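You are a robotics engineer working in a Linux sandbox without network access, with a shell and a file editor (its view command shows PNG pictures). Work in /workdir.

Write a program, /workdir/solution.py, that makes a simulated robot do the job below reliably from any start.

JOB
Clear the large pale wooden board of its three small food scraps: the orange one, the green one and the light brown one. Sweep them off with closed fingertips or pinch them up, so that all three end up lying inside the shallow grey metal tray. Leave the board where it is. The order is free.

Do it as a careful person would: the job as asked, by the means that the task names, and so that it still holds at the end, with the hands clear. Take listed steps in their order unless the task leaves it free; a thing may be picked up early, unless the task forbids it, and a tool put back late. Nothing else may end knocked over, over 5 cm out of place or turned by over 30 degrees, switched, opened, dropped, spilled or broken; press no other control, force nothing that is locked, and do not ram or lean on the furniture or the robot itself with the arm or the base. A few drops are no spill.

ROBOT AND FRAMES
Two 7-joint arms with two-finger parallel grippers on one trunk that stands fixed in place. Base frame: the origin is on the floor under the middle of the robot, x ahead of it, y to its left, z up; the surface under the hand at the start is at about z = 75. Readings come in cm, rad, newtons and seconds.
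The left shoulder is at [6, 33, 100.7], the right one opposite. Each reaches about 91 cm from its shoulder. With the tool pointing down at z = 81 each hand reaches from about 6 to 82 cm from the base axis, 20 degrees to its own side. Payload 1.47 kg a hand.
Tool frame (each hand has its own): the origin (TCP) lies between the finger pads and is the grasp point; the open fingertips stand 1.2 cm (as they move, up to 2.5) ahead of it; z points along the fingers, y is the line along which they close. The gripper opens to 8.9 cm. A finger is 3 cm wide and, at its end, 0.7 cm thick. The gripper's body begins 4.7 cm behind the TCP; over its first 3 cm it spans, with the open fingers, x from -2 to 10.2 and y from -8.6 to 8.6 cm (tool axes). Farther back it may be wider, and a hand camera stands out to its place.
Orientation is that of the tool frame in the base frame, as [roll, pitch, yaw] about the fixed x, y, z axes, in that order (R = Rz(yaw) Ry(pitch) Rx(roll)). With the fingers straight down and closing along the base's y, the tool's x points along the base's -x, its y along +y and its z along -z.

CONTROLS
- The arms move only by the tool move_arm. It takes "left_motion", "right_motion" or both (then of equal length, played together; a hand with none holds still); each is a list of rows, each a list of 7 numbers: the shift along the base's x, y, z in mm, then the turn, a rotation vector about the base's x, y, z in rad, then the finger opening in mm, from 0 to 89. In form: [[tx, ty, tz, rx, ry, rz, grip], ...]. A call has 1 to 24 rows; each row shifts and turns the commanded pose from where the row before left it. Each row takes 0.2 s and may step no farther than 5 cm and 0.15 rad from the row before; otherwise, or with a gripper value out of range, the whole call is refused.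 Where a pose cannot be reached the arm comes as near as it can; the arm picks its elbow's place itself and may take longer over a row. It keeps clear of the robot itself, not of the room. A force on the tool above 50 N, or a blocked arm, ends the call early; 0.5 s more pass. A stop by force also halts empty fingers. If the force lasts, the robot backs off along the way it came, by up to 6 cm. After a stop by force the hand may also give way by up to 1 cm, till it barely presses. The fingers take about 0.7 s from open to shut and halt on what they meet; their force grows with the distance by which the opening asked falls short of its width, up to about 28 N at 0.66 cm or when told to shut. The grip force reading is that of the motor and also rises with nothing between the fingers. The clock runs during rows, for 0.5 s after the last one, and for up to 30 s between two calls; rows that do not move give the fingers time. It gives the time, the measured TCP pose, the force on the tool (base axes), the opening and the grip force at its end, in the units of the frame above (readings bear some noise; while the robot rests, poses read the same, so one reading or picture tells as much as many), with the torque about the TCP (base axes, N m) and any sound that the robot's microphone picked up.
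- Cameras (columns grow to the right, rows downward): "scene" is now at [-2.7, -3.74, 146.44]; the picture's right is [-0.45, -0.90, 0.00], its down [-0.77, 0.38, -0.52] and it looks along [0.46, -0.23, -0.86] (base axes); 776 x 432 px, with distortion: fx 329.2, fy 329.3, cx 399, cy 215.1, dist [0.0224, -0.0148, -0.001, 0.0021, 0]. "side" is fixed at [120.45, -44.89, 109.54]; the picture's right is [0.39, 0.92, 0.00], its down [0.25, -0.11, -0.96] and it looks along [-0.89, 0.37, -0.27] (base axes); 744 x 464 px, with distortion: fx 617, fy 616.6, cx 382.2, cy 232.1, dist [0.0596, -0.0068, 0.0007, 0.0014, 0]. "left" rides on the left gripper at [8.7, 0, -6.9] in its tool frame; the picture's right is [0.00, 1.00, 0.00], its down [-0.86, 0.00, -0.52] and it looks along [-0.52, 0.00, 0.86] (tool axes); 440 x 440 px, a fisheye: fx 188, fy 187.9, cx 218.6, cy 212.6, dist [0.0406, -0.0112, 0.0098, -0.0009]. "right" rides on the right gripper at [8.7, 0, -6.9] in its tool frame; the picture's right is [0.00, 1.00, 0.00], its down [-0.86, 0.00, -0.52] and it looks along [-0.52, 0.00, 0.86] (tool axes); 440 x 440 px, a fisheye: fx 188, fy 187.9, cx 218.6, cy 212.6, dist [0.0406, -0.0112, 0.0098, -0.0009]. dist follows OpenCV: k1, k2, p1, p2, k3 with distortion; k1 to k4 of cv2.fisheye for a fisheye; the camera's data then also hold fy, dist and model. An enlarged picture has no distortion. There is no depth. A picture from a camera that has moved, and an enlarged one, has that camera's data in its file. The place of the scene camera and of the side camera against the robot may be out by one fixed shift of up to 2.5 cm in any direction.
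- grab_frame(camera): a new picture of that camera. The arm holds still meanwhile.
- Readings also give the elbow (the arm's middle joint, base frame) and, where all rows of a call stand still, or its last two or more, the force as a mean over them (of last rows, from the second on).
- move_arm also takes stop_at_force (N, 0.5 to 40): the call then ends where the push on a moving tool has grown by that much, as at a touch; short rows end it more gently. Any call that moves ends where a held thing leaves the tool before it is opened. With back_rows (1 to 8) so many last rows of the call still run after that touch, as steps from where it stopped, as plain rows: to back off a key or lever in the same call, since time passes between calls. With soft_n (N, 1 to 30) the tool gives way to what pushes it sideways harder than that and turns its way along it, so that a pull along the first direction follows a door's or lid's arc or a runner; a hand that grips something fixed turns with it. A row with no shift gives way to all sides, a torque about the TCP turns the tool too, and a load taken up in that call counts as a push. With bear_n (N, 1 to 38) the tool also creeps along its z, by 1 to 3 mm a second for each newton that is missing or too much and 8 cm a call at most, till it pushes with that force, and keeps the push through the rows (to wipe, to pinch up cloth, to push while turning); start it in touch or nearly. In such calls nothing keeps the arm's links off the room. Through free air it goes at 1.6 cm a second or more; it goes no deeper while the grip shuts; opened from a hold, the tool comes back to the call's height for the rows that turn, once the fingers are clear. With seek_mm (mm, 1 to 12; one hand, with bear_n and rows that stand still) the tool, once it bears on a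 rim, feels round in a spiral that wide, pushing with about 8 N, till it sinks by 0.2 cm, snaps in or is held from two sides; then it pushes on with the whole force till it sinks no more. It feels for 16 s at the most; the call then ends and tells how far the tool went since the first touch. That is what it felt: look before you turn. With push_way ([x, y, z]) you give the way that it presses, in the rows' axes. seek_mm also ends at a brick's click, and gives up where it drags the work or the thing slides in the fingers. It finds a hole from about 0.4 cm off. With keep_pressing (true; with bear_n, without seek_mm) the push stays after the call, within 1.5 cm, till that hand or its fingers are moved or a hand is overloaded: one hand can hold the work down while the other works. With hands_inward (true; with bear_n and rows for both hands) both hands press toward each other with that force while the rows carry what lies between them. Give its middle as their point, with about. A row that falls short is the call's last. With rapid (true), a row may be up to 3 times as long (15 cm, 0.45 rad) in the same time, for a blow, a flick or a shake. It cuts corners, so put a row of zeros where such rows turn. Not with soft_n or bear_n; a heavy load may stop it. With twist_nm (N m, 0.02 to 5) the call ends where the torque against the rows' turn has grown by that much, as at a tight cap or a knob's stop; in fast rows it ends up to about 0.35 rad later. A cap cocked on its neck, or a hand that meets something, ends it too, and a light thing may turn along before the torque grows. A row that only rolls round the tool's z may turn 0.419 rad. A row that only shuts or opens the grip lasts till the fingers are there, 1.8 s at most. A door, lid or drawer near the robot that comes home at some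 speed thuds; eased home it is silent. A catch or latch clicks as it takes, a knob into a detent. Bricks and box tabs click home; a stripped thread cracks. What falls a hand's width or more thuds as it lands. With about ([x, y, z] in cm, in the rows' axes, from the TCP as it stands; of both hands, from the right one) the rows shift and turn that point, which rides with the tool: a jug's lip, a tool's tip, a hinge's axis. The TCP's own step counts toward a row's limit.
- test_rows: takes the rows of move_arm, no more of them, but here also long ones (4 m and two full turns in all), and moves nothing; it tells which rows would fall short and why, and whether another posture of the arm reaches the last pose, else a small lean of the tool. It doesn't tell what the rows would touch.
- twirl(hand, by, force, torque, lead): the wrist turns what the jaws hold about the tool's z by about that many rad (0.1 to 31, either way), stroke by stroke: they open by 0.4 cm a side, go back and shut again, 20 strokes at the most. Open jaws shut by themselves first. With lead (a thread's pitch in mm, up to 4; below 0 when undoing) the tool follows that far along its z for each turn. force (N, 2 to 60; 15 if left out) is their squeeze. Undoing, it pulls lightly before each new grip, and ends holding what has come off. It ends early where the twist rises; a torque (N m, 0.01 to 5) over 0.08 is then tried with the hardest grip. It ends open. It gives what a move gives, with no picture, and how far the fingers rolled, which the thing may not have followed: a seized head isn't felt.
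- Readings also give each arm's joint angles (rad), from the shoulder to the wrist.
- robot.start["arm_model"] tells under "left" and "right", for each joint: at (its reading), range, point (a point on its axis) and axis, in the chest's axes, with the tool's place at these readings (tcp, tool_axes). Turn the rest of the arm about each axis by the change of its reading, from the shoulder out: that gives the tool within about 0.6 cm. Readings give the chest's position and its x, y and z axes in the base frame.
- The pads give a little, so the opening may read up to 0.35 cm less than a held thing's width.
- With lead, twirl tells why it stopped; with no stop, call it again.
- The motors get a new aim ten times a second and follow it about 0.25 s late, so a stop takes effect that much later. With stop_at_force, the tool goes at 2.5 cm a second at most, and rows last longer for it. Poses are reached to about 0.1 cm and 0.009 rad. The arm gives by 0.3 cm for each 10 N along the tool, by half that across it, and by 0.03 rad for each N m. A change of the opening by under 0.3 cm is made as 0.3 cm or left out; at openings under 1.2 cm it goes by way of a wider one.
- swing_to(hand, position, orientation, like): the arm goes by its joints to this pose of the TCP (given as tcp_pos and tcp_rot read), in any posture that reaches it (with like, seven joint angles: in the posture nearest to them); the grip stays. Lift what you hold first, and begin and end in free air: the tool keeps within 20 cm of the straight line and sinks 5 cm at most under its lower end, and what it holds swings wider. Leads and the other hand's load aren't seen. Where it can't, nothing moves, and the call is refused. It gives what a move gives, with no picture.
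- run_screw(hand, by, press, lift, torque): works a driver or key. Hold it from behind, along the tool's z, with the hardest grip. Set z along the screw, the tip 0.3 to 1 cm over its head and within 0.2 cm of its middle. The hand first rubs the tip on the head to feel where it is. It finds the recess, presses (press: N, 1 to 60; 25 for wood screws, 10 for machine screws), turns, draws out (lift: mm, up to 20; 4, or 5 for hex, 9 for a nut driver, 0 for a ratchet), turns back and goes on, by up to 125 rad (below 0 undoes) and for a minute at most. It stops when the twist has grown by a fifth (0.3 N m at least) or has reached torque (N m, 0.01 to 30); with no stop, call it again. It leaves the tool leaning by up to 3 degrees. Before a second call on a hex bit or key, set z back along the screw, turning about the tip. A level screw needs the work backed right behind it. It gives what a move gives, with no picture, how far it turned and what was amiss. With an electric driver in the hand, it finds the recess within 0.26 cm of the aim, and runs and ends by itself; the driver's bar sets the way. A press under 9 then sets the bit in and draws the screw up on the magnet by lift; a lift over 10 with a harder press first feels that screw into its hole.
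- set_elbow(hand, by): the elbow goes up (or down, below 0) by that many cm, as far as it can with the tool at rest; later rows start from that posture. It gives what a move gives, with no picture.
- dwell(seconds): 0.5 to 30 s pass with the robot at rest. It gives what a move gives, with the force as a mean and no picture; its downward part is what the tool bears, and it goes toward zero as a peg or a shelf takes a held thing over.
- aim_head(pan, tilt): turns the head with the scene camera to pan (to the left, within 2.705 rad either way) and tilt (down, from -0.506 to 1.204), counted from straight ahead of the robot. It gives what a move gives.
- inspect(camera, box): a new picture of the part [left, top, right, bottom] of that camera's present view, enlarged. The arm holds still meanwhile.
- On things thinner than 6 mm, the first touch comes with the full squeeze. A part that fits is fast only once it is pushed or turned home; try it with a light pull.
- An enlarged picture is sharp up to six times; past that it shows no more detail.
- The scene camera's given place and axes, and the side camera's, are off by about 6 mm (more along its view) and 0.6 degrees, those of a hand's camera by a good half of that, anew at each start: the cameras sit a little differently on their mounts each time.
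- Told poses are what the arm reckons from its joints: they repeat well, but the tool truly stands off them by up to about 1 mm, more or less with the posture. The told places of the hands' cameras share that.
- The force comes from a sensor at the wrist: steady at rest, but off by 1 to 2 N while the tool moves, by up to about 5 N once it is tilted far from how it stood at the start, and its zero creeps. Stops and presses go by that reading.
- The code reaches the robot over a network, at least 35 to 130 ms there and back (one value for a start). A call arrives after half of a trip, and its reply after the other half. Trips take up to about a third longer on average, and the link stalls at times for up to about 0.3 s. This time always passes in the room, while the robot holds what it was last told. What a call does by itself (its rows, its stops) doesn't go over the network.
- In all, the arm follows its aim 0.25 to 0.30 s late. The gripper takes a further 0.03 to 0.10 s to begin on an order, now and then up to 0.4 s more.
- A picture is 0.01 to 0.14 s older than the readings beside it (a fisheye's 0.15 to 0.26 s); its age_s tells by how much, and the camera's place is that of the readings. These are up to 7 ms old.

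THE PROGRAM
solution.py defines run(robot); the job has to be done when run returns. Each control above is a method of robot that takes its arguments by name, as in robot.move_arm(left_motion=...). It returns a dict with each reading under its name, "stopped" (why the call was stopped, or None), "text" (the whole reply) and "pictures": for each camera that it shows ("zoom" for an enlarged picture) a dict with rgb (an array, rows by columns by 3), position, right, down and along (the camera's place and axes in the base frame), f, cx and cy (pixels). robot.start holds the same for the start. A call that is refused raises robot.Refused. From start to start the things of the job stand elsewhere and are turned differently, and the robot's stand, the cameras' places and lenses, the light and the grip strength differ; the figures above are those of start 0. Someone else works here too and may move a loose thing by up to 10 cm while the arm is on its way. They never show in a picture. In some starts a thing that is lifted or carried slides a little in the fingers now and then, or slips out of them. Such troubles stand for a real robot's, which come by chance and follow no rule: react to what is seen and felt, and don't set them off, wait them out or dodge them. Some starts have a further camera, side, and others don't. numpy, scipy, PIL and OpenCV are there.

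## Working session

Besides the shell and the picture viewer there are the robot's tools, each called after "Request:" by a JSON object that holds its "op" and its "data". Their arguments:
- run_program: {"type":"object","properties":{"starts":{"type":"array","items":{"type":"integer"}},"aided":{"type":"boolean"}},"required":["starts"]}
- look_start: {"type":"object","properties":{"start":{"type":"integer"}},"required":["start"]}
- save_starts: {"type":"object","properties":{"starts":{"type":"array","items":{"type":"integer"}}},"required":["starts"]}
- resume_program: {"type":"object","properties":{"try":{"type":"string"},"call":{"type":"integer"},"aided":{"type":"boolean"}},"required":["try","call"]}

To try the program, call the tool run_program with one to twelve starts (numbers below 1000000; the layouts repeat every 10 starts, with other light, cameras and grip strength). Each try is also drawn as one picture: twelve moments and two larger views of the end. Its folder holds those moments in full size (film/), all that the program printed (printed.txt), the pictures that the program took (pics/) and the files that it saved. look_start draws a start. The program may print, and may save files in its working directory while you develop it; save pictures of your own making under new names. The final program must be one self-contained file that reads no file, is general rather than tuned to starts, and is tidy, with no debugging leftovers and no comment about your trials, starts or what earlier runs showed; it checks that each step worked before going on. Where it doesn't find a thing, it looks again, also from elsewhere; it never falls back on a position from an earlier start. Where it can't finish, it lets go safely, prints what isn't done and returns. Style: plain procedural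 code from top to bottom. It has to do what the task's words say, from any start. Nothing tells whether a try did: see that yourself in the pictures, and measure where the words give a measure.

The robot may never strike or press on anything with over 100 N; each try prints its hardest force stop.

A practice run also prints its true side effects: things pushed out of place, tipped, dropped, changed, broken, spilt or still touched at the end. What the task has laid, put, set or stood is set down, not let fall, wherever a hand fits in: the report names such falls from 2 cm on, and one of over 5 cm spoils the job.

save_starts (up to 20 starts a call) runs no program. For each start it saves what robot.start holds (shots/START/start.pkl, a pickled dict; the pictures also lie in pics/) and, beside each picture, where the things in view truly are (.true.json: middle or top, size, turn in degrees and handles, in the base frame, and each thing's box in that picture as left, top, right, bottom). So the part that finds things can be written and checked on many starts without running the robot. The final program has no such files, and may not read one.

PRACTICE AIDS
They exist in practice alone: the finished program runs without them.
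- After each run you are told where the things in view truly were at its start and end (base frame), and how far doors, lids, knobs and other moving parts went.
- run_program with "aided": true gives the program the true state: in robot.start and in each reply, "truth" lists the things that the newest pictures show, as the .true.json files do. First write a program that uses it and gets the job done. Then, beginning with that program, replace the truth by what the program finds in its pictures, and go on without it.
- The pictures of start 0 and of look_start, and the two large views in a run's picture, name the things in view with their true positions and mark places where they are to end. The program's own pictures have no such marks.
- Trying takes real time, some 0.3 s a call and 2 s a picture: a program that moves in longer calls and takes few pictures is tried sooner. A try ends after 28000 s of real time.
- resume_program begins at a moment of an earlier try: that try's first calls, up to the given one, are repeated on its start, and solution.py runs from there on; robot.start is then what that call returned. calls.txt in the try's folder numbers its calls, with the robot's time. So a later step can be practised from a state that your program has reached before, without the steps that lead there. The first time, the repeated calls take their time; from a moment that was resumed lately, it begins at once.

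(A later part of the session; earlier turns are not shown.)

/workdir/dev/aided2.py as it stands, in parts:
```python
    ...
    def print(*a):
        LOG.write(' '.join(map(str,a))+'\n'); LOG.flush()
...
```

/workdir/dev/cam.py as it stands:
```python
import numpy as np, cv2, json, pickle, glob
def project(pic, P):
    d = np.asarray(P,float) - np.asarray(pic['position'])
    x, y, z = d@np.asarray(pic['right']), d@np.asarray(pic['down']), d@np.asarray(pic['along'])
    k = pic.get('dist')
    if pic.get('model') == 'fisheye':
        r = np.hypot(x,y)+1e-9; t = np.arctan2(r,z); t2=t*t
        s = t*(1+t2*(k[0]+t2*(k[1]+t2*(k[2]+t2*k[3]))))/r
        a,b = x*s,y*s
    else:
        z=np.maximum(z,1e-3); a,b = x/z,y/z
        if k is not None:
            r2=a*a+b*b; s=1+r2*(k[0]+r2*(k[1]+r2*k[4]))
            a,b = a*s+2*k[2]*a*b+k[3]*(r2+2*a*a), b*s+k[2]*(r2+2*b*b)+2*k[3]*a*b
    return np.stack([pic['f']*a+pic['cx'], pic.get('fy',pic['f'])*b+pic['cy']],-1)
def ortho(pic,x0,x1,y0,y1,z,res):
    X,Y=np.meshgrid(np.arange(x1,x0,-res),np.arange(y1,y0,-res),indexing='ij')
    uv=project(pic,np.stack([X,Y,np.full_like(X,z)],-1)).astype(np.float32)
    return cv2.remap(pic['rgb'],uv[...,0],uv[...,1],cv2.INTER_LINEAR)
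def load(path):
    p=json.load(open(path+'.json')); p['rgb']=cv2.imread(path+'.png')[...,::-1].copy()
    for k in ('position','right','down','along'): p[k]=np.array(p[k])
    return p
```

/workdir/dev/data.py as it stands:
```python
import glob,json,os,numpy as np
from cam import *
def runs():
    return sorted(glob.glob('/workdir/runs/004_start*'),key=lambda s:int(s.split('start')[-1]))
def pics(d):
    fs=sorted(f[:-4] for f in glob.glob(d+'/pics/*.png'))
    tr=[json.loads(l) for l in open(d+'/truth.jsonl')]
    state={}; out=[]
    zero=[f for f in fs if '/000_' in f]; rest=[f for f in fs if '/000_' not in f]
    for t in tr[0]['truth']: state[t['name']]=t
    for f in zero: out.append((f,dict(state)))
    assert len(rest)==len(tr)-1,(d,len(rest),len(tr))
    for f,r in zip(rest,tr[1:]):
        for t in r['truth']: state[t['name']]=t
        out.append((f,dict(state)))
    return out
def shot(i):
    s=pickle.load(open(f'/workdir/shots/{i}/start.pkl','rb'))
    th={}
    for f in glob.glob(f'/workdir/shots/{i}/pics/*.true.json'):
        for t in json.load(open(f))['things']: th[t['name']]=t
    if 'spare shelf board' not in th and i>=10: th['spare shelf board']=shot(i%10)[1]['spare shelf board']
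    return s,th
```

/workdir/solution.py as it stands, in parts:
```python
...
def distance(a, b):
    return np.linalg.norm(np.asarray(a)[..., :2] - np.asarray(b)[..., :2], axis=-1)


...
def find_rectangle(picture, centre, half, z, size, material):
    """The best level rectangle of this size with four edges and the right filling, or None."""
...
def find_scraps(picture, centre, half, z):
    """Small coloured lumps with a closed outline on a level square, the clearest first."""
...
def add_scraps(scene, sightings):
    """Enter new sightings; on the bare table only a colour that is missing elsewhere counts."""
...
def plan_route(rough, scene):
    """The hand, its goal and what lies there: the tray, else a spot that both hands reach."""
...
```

```bash
cd /workdir/dev; cat > ev3.py <<'E'
import sys; sys.path.insert(0,'/workdir')
from data import *
import solution as S, time, collections
names={'potato scrap':'light brown','orange peel scrap':'orange','lime scrap':'green'}
stat=collections.Counter(); 
def rect(t,size): return dict(xy=np.array(t['centre'][:2]),yaw=np.radians(t['yaw']),size=np.array(size))
for i in range(int(sys.argv[1]),int(sys.argv[2])):
    s,th=shot(i)
    p=s['pictures']['scene']
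    b=S.find_rectangle(p,(55,0),68,78,S.BOARD_SIZE,S.like_pale_wood); t=S.find_rectangle(p,(55,0),68,77,S.TRAY_SIZE,S.like_metal)
    if not(b and t): print(i,'no rect'); continue
    err=np.array(th['spare shelf board']['centre'][:2])-b['xy']
    sc=dict(board=b,tray=t,table_z=75,scraps=[])
    t0=time.time()
    F=S.find_scraps(p,b['xy'],29,78.8)+S.find_scraps(p,t['xy'],29,75.8)
    S.add_scraps(sc,F)
    got=[]
    for g in sc['scraps']:
        n=min(names,key=lambda n:S.distance(g['xy']+err,th[n]['centre']))
        d=S.distance(g['xy']+err,th[n]['centre'])
        if d<1.5 and names[n]==g['colour']: got.append(n)
        else: print(i,'odd',g['colour'],g['on'],np.round(g['xy']+err,1),n,round(d,1))
    if len(got)<3: print(i,'missing',set(names)-set(got))
print(time.time()-t0,len(F))
E
python3 ev3.py 0 30 > /tmp/a & python3 ev3.py 30 60 > /tmp/b; wait; cat /tmp/a /tmp/b
python3 - <<'E'
import sys; sys.path.insert(0,'/workdir')
from data import *
import solution as S
def rect(t,size): return dict(xy=np.array(t['centre'][:2]),yaw=np.radians(t['yaw']),size=np.array(size))
rng=np.random.default_rng(0)
import collections
for i in range(10):
    s,th=shot(i); C=collections.Counter()
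    for k in range(30):
        sc=dict(board=rect(th['spare shelf board'],S.BOARD_SIZE),tray=rect(th['cookie sheet'],S.TRAY_SIZE),table_z=75)
        sc['tray']['xy']=sc['tray']['xy']+rng.normal(0,.5,2)
        sc['scraps']=[dict(xy=np.array(th[n]['centre'][:2]),on='board') for n in ('potato scrap','orange peel scrap','lime scrap')]
        r=[]
        for g in sc['scraps']:
            h,spot,goal=S.plan_route(g,sc); r.append(h[0]+goal[0]); g['xy']=spot+rng.normal(0,.4,2)
        C[' '.join(r)]+=1
    print(i,dict(C),[np.round(g['xy'],1).tolist() for g in sc['scraps']])
E
```

```text
0 odd light brown board [64.1 30.8] lime scrap 13.3
0 odd light brown board [74.4  6. ] lime scrap 19.5
0 odd light brown board [74.4 14.6] lime scrap 15.5
0 odd light brown board [74.3 11.6] lime scrap 16.3
0 odd light brown board [40.7 31. ] orange peel scrap 16.9
0 odd orange board [ 61.7 -10.2] potato scrap 19.0
1 odd light brown board [75.3 33.7] lime scrap 18.9
1 odd light brown board [74.8  6.6] potato scrap 22.7
1 odd light brown board [74.6 20.4] lime scrap 15.5
1 odd light brown board [74.6 14.6] lime scrap 17.6
1 odd light brown board [74.7 11. ] lime scrap 19.7
1 odd light brown board [43.4 36.8] orange peel scrap 16.8
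2 odd orange board [48.9 31.8] lime scrap 14.4
2 odd light brown board [69.6 11.9] lime scrap 16.5
2 odd light brown board [69.4 17. ] lime scrap 15.1
2 odd light brown board [69.4 21.3] lime scrap 15.3
2 odd light brown board [69.4 25.3] lime scrap 16.5
3 odd light brown board [60.7 -0.2] potato scrap 21.3
3 odd light brown board [69.5 21.2] lime scrap 16.7
3 odd orange board [70.1 24. ] lime scrap 16.3
3 odd light brown board [54.8 -0.1] potato scrap 18.2
3 odd light brown board [69.6  3.4] potato scrap 25.6
3 odd light brown board [52.  40.8] lime scrap 12.7
3 odd light brown board [41.4 40.9] orange peel scrap 15.5
3 odd orange board [52.8 -0.7] potato scrap 18.1
4 odd light brown board [49.9 36.3] lime scrap 13.7
4 odd light brown board [69.8 20.3] lime scrap 15.7
4 odd light brown board [58.3 -5.1] potato scrap 19.7
4 odd light brown board [59.8 36.1] lime scrap 13.8
4 odd light brown board [67.2 -5.1] potato scrap 25.7
4 odd light brown board [69.7 11. ] lime scrap 19.7
4 odd light brown board [69.8  6.6] potato scrap 22.6
4 odd light brown board [35.4 36. ] orange peel scrap 17.0
5 odd light brown board [45.  36.4] lime scrap 13.7
5 odd light brown board [54.8 35.9] lime scrap 13.7
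5 odd light brown board [48.3 -5.6] potato scrap 18.1
5 odd light brown board [64.6 22.7] lime scrap 15.2
5 odd light brown board [65.5 10.9] lime scrap 20.4
5 odd light brown board [65.5 26.4] lime scrap 16.4
5 odd light brown board [64.6 17.6] lime scrap 16.3
5 odd light brown board [56.4 -5.6] potato scrap 22.0
6 odd orange board [50.1 36.7] lime scrap 14.0
6 odd light brown board [69.8 26.6] lime scrap 15.8
6 odd light brown board [69.8  5.8] potato scrap 22.8
6 odd light brown board [52.3 36.2] lime scrap 12.9
6 odd light brown board [65.  -5.1] potato scrap 24.0
7 odd light brown board [65.5 35.9] lime scrap 16.7
7 odd light brown board [61.7 -5.3] potato scrap 22.0
8 odd orange board [ 47.7 -10.6] potato scrap 17.9
8 odd light brown board [ 42.6 -10.1] potato scrap 16.7
8 odd light brown board [64.7  1.2] potato scrap 22.6
8 odd light brown board [64.8 -6.1] potato scrap 25.5
8 odd light brown board [31.2 31.6] orange peel scrap 17.3
8 odd light brown board [36.2 31. ] orange peel scrap 15.5
9 odd orange board [62.9 31.8] lime scrap 15.9
9 odd light brown board [69.7 15.8] lime scrap 15.5
9 odd light brown board [49.2 31.4] lime scrap 14.0
9 odd light brown board [70.1 21.1] lime scrap 16.0
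10 odd light brown board [74.3  8.4] lime scrap 18.0
10 odd light brown board [74.5 21.1] lime scrap 15.3
10 odd light brown board [ 65.6 -10.6] potato scrap 21.5
10 missing {'potato scrap'}
11 odd light brown board [71.8 35.5] lime scrap 17.3
11 odd light brown board [64.7 35.3] lime scrap 13.0
11 odd orange board [62.4 -5.6] potato scrap 19.7
11 odd light brown board [74.7 15.7] lime scrap 17.1
11 odd light brown board [66.7 -5.2] potato scrap 21.9
11 odd light brown board [74.6  6.1] potato scrap 22.6
11 odd light brown board [72.9 -5. ] potato scrap 26.1
11 odd light brown board [74.5  0.4] potato scrap 24.5
11 odd light brown board [46.7 36. ] orange peel scrap 15.5
11 missing {'potato scrap'}
12 odd orange board [50.2 31.1] lime scrap 13.4
12 odd light brown board [ 54.4 -10. ] potato scrap 17.9
12 odd light brown board [69.4  6.1] lime scrap 19.4
12 odd orange board [70.  21.1] lime scrap 15.8
12 odd light brown board [69.4 18. ] lime scrap 15.0
12 odd light brown board [69.4 -1.7] potato scrap 23.3
13 odd light brown board [69.5 25.1] lime scrap 15.5
13 odd light brown board [54.1 -0. ] potato scrap 17.8
13 odd light brown board [69.7 33.5] lime scrap 16.1
13 odd light brown board [56.1 40.5] lime scrap 12.2
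13 odd light brown board [40.4 41.7] orange peel scrap 16.3
13 odd light brown board [53.  40.5] lime scrap 12.2
13 odd light brown board [39.4  0.1] potato scrap 18.5
14 odd orange board [70.  10.6] lime scrap 20.1
15 odd orange board [45.  36.1] lime scrap 13.5
15 odd orange board [51.1 -5.8] potato scrap 19.3
15 odd light brown board [63.3 -4.7] potato scrap 26.3
15 odd light brown board [64.7 11.1] lime scrap 19.6
15 odd light brown board [64.7  6.3] potato scrap 22.6
15 odd light brown board [34.6 36.6] orange peel scrap 16.3
16 odd light brown board [57.7 -4.8] potato scrap 19.2
16 odd light brown board [64.1 -4.8] potato scrap 23.2
16 odd light brown board [69.8 17.2] lime scrap 16.6
16 odd light brown board [69.8  6.5] potato scrap 22.7
17 odd orange board [56.5 -5.6] potato scrap 19.3
17 odd orange board [50. 36.] lime scrap 13.3
17 odd light brown board [69.1 10.8] lime scrap 19.4
17 odd light brown board [69.2 15.6] lime scrap 16.7
17 odd light brown board [69.   0.3] potato scrap 24.1
18 odd light brown board [64.5 -4.7] potato scrap 24.6
19 odd light brown board [ 57.  -10.4] potato scrap 19.3
19 odd light brown board [45.9 31.6] lime scrap 15.7
20 odd light brown board [75.5 -3.6] potato scrap 25.0
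20 odd orange board [54.1 31.2] lime scrap 13.9
20 odd light brown board [74.5  6.1] lime scrap 19.4
20 odd light brown board [74.4 10.3] lime scrap 17.1
20 odd light brown board [74.7  1.6] potato scrap 22.6
21 odd light brown board [66.9 -5.7] potato scrap 22.4
21 odd light brown board [74.8 10.9] lime scrap 19.9
21 odd light brown board [74.8 20.1] lime scrap 15.7
21 odd light brown board [74.9 17.1] lime scrap 16.7
21 odd light brown board [57.7 -5.4] potato scrap 17.7
22 odd light brown board [64.9 16.4] lime scrap 10.7
22 odd light brown board [49.5 31.1] lime scrap 13.6
23 odd light brown board [58.3 -0.4] potato scrap 20.0
23 odd light brown board [62.  -0.7] potato scrap 22.4
23 odd light brown board [70.  14.9] lime scrap 20.6
23 odd light brown board [70.  11.6] potato scrap 22.9
23 odd light brown board [38.7 41.4] orange peel scrap 16.3
23 odd light brown board [52.9 40.7] lime scrap 12.4
24 odd light brown board [69.7 10.7] lime scrap 19.8
24 odd light brown board [69.3 -4.5] potato scrap 26.9
24 odd light brown board [69.8 19.6] lime scrap 15.9
24 odd light brown board [69.4 -0.6] potato scrap 24.9
24 odd light brown board [70.1 31.1] lime scrap 17.5
24 odd light brown board [40.4 36.2] orange peel scrap 15.8
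24 odd light brown board [63.7 -5.5] potato scrap 23.4
25 odd light brown board [64.7 19.8] lime scrap 15.7
25 odd light brown board [56.2 -5. ] potato scrap 21.4
25 odd light brown board [64.8 10.6] lime scrap 20.0
25 odd light brown board [43.6 -5. ] potato scrap 16.6
25 odd light brown board [35.1 36.4] orange peel scrap 16.1
26 odd orange board [56.9 -5.5] potato scrap 19.4
26 odd orange board [49.5 36.4] lime scrap 13.8
26 odd light brown board [69.6 20.2] lime scrap 15.5
27 odd light brown board [58.6 -5. ] potato scrap 19.8
27 odd light brown board [62. -5.] potato scrap 21.9
27 odd light brown board [69.5 20.8] lime scrap 15.3
27 odd light brown board [48.8 -5. ] potato scrap 16.7
27 odd light brown board [52.6 -5.4] potato scrap 17.7
27 odd light brown board [39.7 36.5] orange peel scrap 16.3
27 odd light brown board [52.  35.5] lime scrap 12.4
27 odd light brown board [42.6 35.5] orange peel scrap 15.0
28 odd light brown board [60.7 31.2] lime scrap 17.0
28 odd orange board [45.5 31. ] lime scrap 13.2
28 odd light brown board [64.9 28.9] lime scrap 18.7
28 odd light brown board [64.8 -7. ] potato scrap 26.0
28 odd light brown board [64.9 12.4] lime scrap 16.6
28 odd light brown board [ 47.3 -10.1] potato scrap 17.3
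28 odd light brown board [64.8  6.6] lime scrap 19.4
28 odd light brown board [32.2 31.8] orange peel scrap 17.1
29 odd light brown board [69.8 14.5] lime scrap 15.8
29 odd light brown board [69.8 21.6] lime scrap 15.7
29 odd light brown board [ 57.3 -10.4] potato scrap 19.5
1.6325907707214355 26
30 odd light brown board [74.8  5.8] lime scrap 19.9
30 odd light brown board [74.9 11.1] lime scrap 17.1
30 odd light brown board [74.8  0.9] potato scrap 22.9
31 odd light brown board [67.4 36.4] lime scrap 15.3
31 odd light brown board [74.6 14.7] lime scrap 17.5
31 odd light brown board [46.  35.8] orange peel scrap 15.3
32 odd light brown board [ 57.6 -10.5] potato scrap 19.8
32 odd light brown board [49.5 31.2] lime scrap 13.8
32 odd light brown board [69.7  6.1] lime scrap 19.6
32 odd light brown board [69.7 12.6] lime scrap 16.3
33 odd light brown board [63.5 41.3] lime scrap 15.7
33 odd light brown board [59.1 40.8] lime scrap 13.3
33 odd light brown board [46.7 -0.1] potato scrap 16.7
33 odd light brown board [69.7 20.6] lime scrap 17.2
34 odd orange board [50.2 36.2] lime scrap 13.4
34 odd light brown board [69.5 10.6] lime scrap 19.8
34 odd light brown board [38.5 36.3] orange peel scrap 16.3
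35 odd orange board [45.5 36.1] lime scrap 13.3
35 odd light brown board [64.4 16.7] lime scrap 16.5
35 odd light brown board [34.1 36.6] orange peel scrap 16.4
35 odd light brown board [52.7 35.8] lime scrap 12.9
35 odd orange board [56.2 -5.5] potato scrap 21.8
35 odd light brown board [53.5 -4.8] potato scrap 19.6
35 odd light brown board [40.9 -4.7] potato scrap 16.5
36 odd light brown board [70.5 31.1] lime scrap 17.9
36 odd light brown board [50.  36.4] lime scrap 13.7
36 odd light brown board [69.9 19.8] lime scrap 15.9
36 odd light brown board [70.4 10.9] lime scrap 20.3
36 odd light brown board [69.9 15.2] lime scrap 17.6
36 odd light brown board [36.6 -5. ] potato scrap 20.0
36 missing {'potato scrap'}
37 odd light brown board [69.4 19. ] lime scrap 15.6
37 odd orange board [50.  36.3] lime scrap 13.6
37 odd light brown board [69.  2.] potato scrap 23.4
38 odd light brown board [63.2 23.3] lime scrap 14.7
38 odd orange board [ 52.2 -10.3] potato scrap 19.4
38 odd light brown board [64.6 -4.1] potato scrap 24.4
38 odd light brown board [64.7 -0.4] potato scrap 23.1
39 odd orange board [49.8 31.4] lime scrap 13.8
39 odd light brown board [48.2 -9.9] potato scrap 16.5
39 odd light brown board [69.4  5.9] lime scrap 19.6
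39 odd light brown board [69.5 -4.4] potato scrap 24.4
39 odd light brown board [69.5  1.3] potato scrap 22.4
39 odd orange board [ 61.4 -10.3] potato scrap 21.8
39 odd orange board [ 57.6 -10.4] potato scrap 19.7
40 odd light brown board [72.9 29.5] lime scrap 17.5
40 odd light brown board [74.8 14.9] lime scrap 15.8
40 odd orange board [54.7 31.5] lime scrap 13.9
40 odd light brown board [74.8  1.1] potato scrap 22.7
40 odd light brown board [ 59.  -10.3] potato scrap 18.0
40 odd light brown board [74.6 -4.9] potato scrap 24.8
40 odd light brown board [74.9 21.5] lime scrap 15.8
41 odd orange board [54.4 36.6] lime scrap 14.1
41 odd light brown board [74.4 10.5] lime scrap 19.8
41 odd light brown board [74.2 -4.6] potato scrap 26.9
41 odd light brown board [74.4 26. ] lime scrap 15.3
42 odd light brown board [69.7 -4.7] potato scrap 24.7
42 odd light brown board [69.8  9.9] lime scrap 17.5
43 odd light brown board [69.8 25.3] lime scrap 15.7
43 odd light brown board [69.6 11.5] potato scrap 22.5
43 odd light brown board [69.6  4.7] potato scrap 24.9
43 odd orange board [52.8 -0.5] potato scrap 17.8
43 odd light brown board [42.3 41. ] orange peel scrap 15.5
43 odd light brown board [46.   0.1] potato scrap 16.6
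43 odd light brown board [40.2 -0.5] potato scrap 18.7
44 odd light brown board [69.7 19. ] lime scrap 15.9
44 odd light brown board [69.7 14.6] lime scrap 17.6
44 odd light brown board [69.6 10.6] lime scrap 19.9
45 odd light brown board [64.8 20.4] lime scrap 15.7
45 odd light brown board [44.4 36.6] lime scrap 14.1
46 odd light brown board [70.2  0.2] potato scrap 25.2
47 odd light brown board [48.9 36.4] lime scrap 14.1
47 odd light brown board [52.9 -5.7] potato scrap 18.1
47 odd light brown board [69.3 16.1] lime scrap 16.6
47 odd light brown board [37.6 36.4] orange peel scrap 16.6
48 odd light brown board [ 60.4 -10.4] potato scrap 24.5
48 odd orange board [65.2 14.6] lime scrap 16.2
48 odd light brown board [ 52.6 -10.1] potato scrap 19.4
48 odd light brown board [64.4  1.2] potato scrap 22.3
48 odd light brown board [41.6 31.8] lime scrap 15.5
48 odd light brown board [ 57.2 -10. ] potato scrap 22.0
49 odd light brown board [59.4 31.2] lime scrap 13.8
49 odd light brown board [69.7 10.8] lime scrap 17.1
49 odd light brown board [ 64.1 -10.1] potato scrap 23.4
49 odd light brown board [69.8 21.6] lime scrap 15.7
50 odd light brown board [75.1 29.6] lime scrap 19.3
50 odd light brown board [75.4 23.2] lime scrap 16.7
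50 odd orange board [54.6 31.2] lime scrap 13.7
50 odd light brown board [74.4 11. ] lime scrap 16.7
50 odd light brown board [58.6 -9.9] potato scrap 17.6
51 odd orange board [66.7 -5.6] potato scrap 22.2
51 odd light brown board [75.2 26.2] lime scrap 16.1
51 odd light brown board [47.  35.5] orange peel scrap 15.0
51 odd light brown board [69.5 -5. ] potato scrap 23.6
51 missing {'potato scrap'}
52 odd orange board [49.6 31.6] lime scrap 14.1
52 odd orange board [70.1 15.4] lime scrap 15.9
52 odd light brown board [70.  21.4] lime scrap 15.9
53 odd light brown board [70.2 34.9] lime scrap 17.1
53 odd orange board [57.9 -0.5] potato scrap 19.9
53 odd light brown board [69.8 31.8] lime scrap 15.8
53 odd orange board [70.4 15.3] lime scrap 20.6
54 odd light brown board [49.9 36.2] lime scrap 13.6
54 odd light brown board [69.8  6.4] potato scrap 22.7
54 odd light brown board [65.3 -4.5] potato scrap 23.8
55 odd light brown board [64.5 22.6] lime scrap 15.2
55 odd light brown board [40.1 -5.8] potato scrap 17.5
56 odd light brown board [69.8  0.8] potato scrap 24.6
56 odd light brown board [69.7 10.5] lime scrap 20.0
56 odd light brown board [64.6 -4.7] potato scrap 23.5
57 odd light brown board [64. -4.] potato scrap 22.5
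57 odd orange board [62.7 36.8] lime scrap 15.7
57 odd orange board [50.  36.2] lime scrap 13.5
57 odd light brown board [69.7 20.4] lime scrap 15.6
57 odd light brown board [69.8 10.9] lime scrap 19.8
57 odd light brown board [69.7 14.9] lime scrap 17.5
57 odd light brown board [69.6 30.2] lime scrap 16.6
58 odd light brown board [57.6 31.2] lime scrap 15.2
58 odd light brown board [44.8 30.8] lime scrap 13.2
58 odd light brown board [31.7 31. ] orange peel scrap 16.6
58 odd light brown board [64.1  5.4] lime scrap 19.6
58 odd light brown board [ 33.  -10.1] potato scrap 19.3
59 odd light brown board [ 57.2 -10.2] potato scrap 19.3
59 odd light brown board [64.2 -9.8] potato scrap 23.3
59 odd light brown board [70.  -4.6] potato scrap 25.0
59 odd light brown board [69.8 11.3] lime scrap 16.9
59 odd light brown board [52.4 30.9] lime scrap 12.7
59 odd light brown board [ 53.1 -10.4] potato scrap 17.8
59 odd light brown board [67.7 -9.7] potato scrap 25.8
1.810657024383545 36
0 {'lt lt lt': 28, 'lt lt lb': 2} [[48.9, -22.7], [43.5, -26.3], [43.7, -19.4]]
1 {'lt lt lt': 30} [[47.1, -19.5], [45.7, -25.2], [40.0, -19.7]]
2 {'lt lt lt': 30} [[43.9, -27.1], [48.2, -22.9], [38.9, -28.5]]
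3 {'lt lt lt': 30} [[43.6, -16.9], [46.8, -21.4], [47.2, -12.4]]
4 {'lt lt lt': 30} [[43.3, -19.9], [47.1, -24.1], [41.5, -25.6]]
5 {'lt lt lt': 30} [[41.1, -20.6], [35.6, -20.4], [38.5, -24.9]]
6 {'lt lt lt': 30} [[43.3, -23.3], [46.9, -19.0], [41.0, -18.5]]
7 {'lt lt lt': 30} [[44.3, -22.5], [46.1, -17.9], [39.4, -20.0]]
8 {'lt lt lt': 30} [[37.9, -25.7], [33.9, -29.8], [43.0, -22.2]]
9 {'lt lt lt': 30} [[44.2, -25.5], [39.5, -28.0], [49.4, -22.9]]
```

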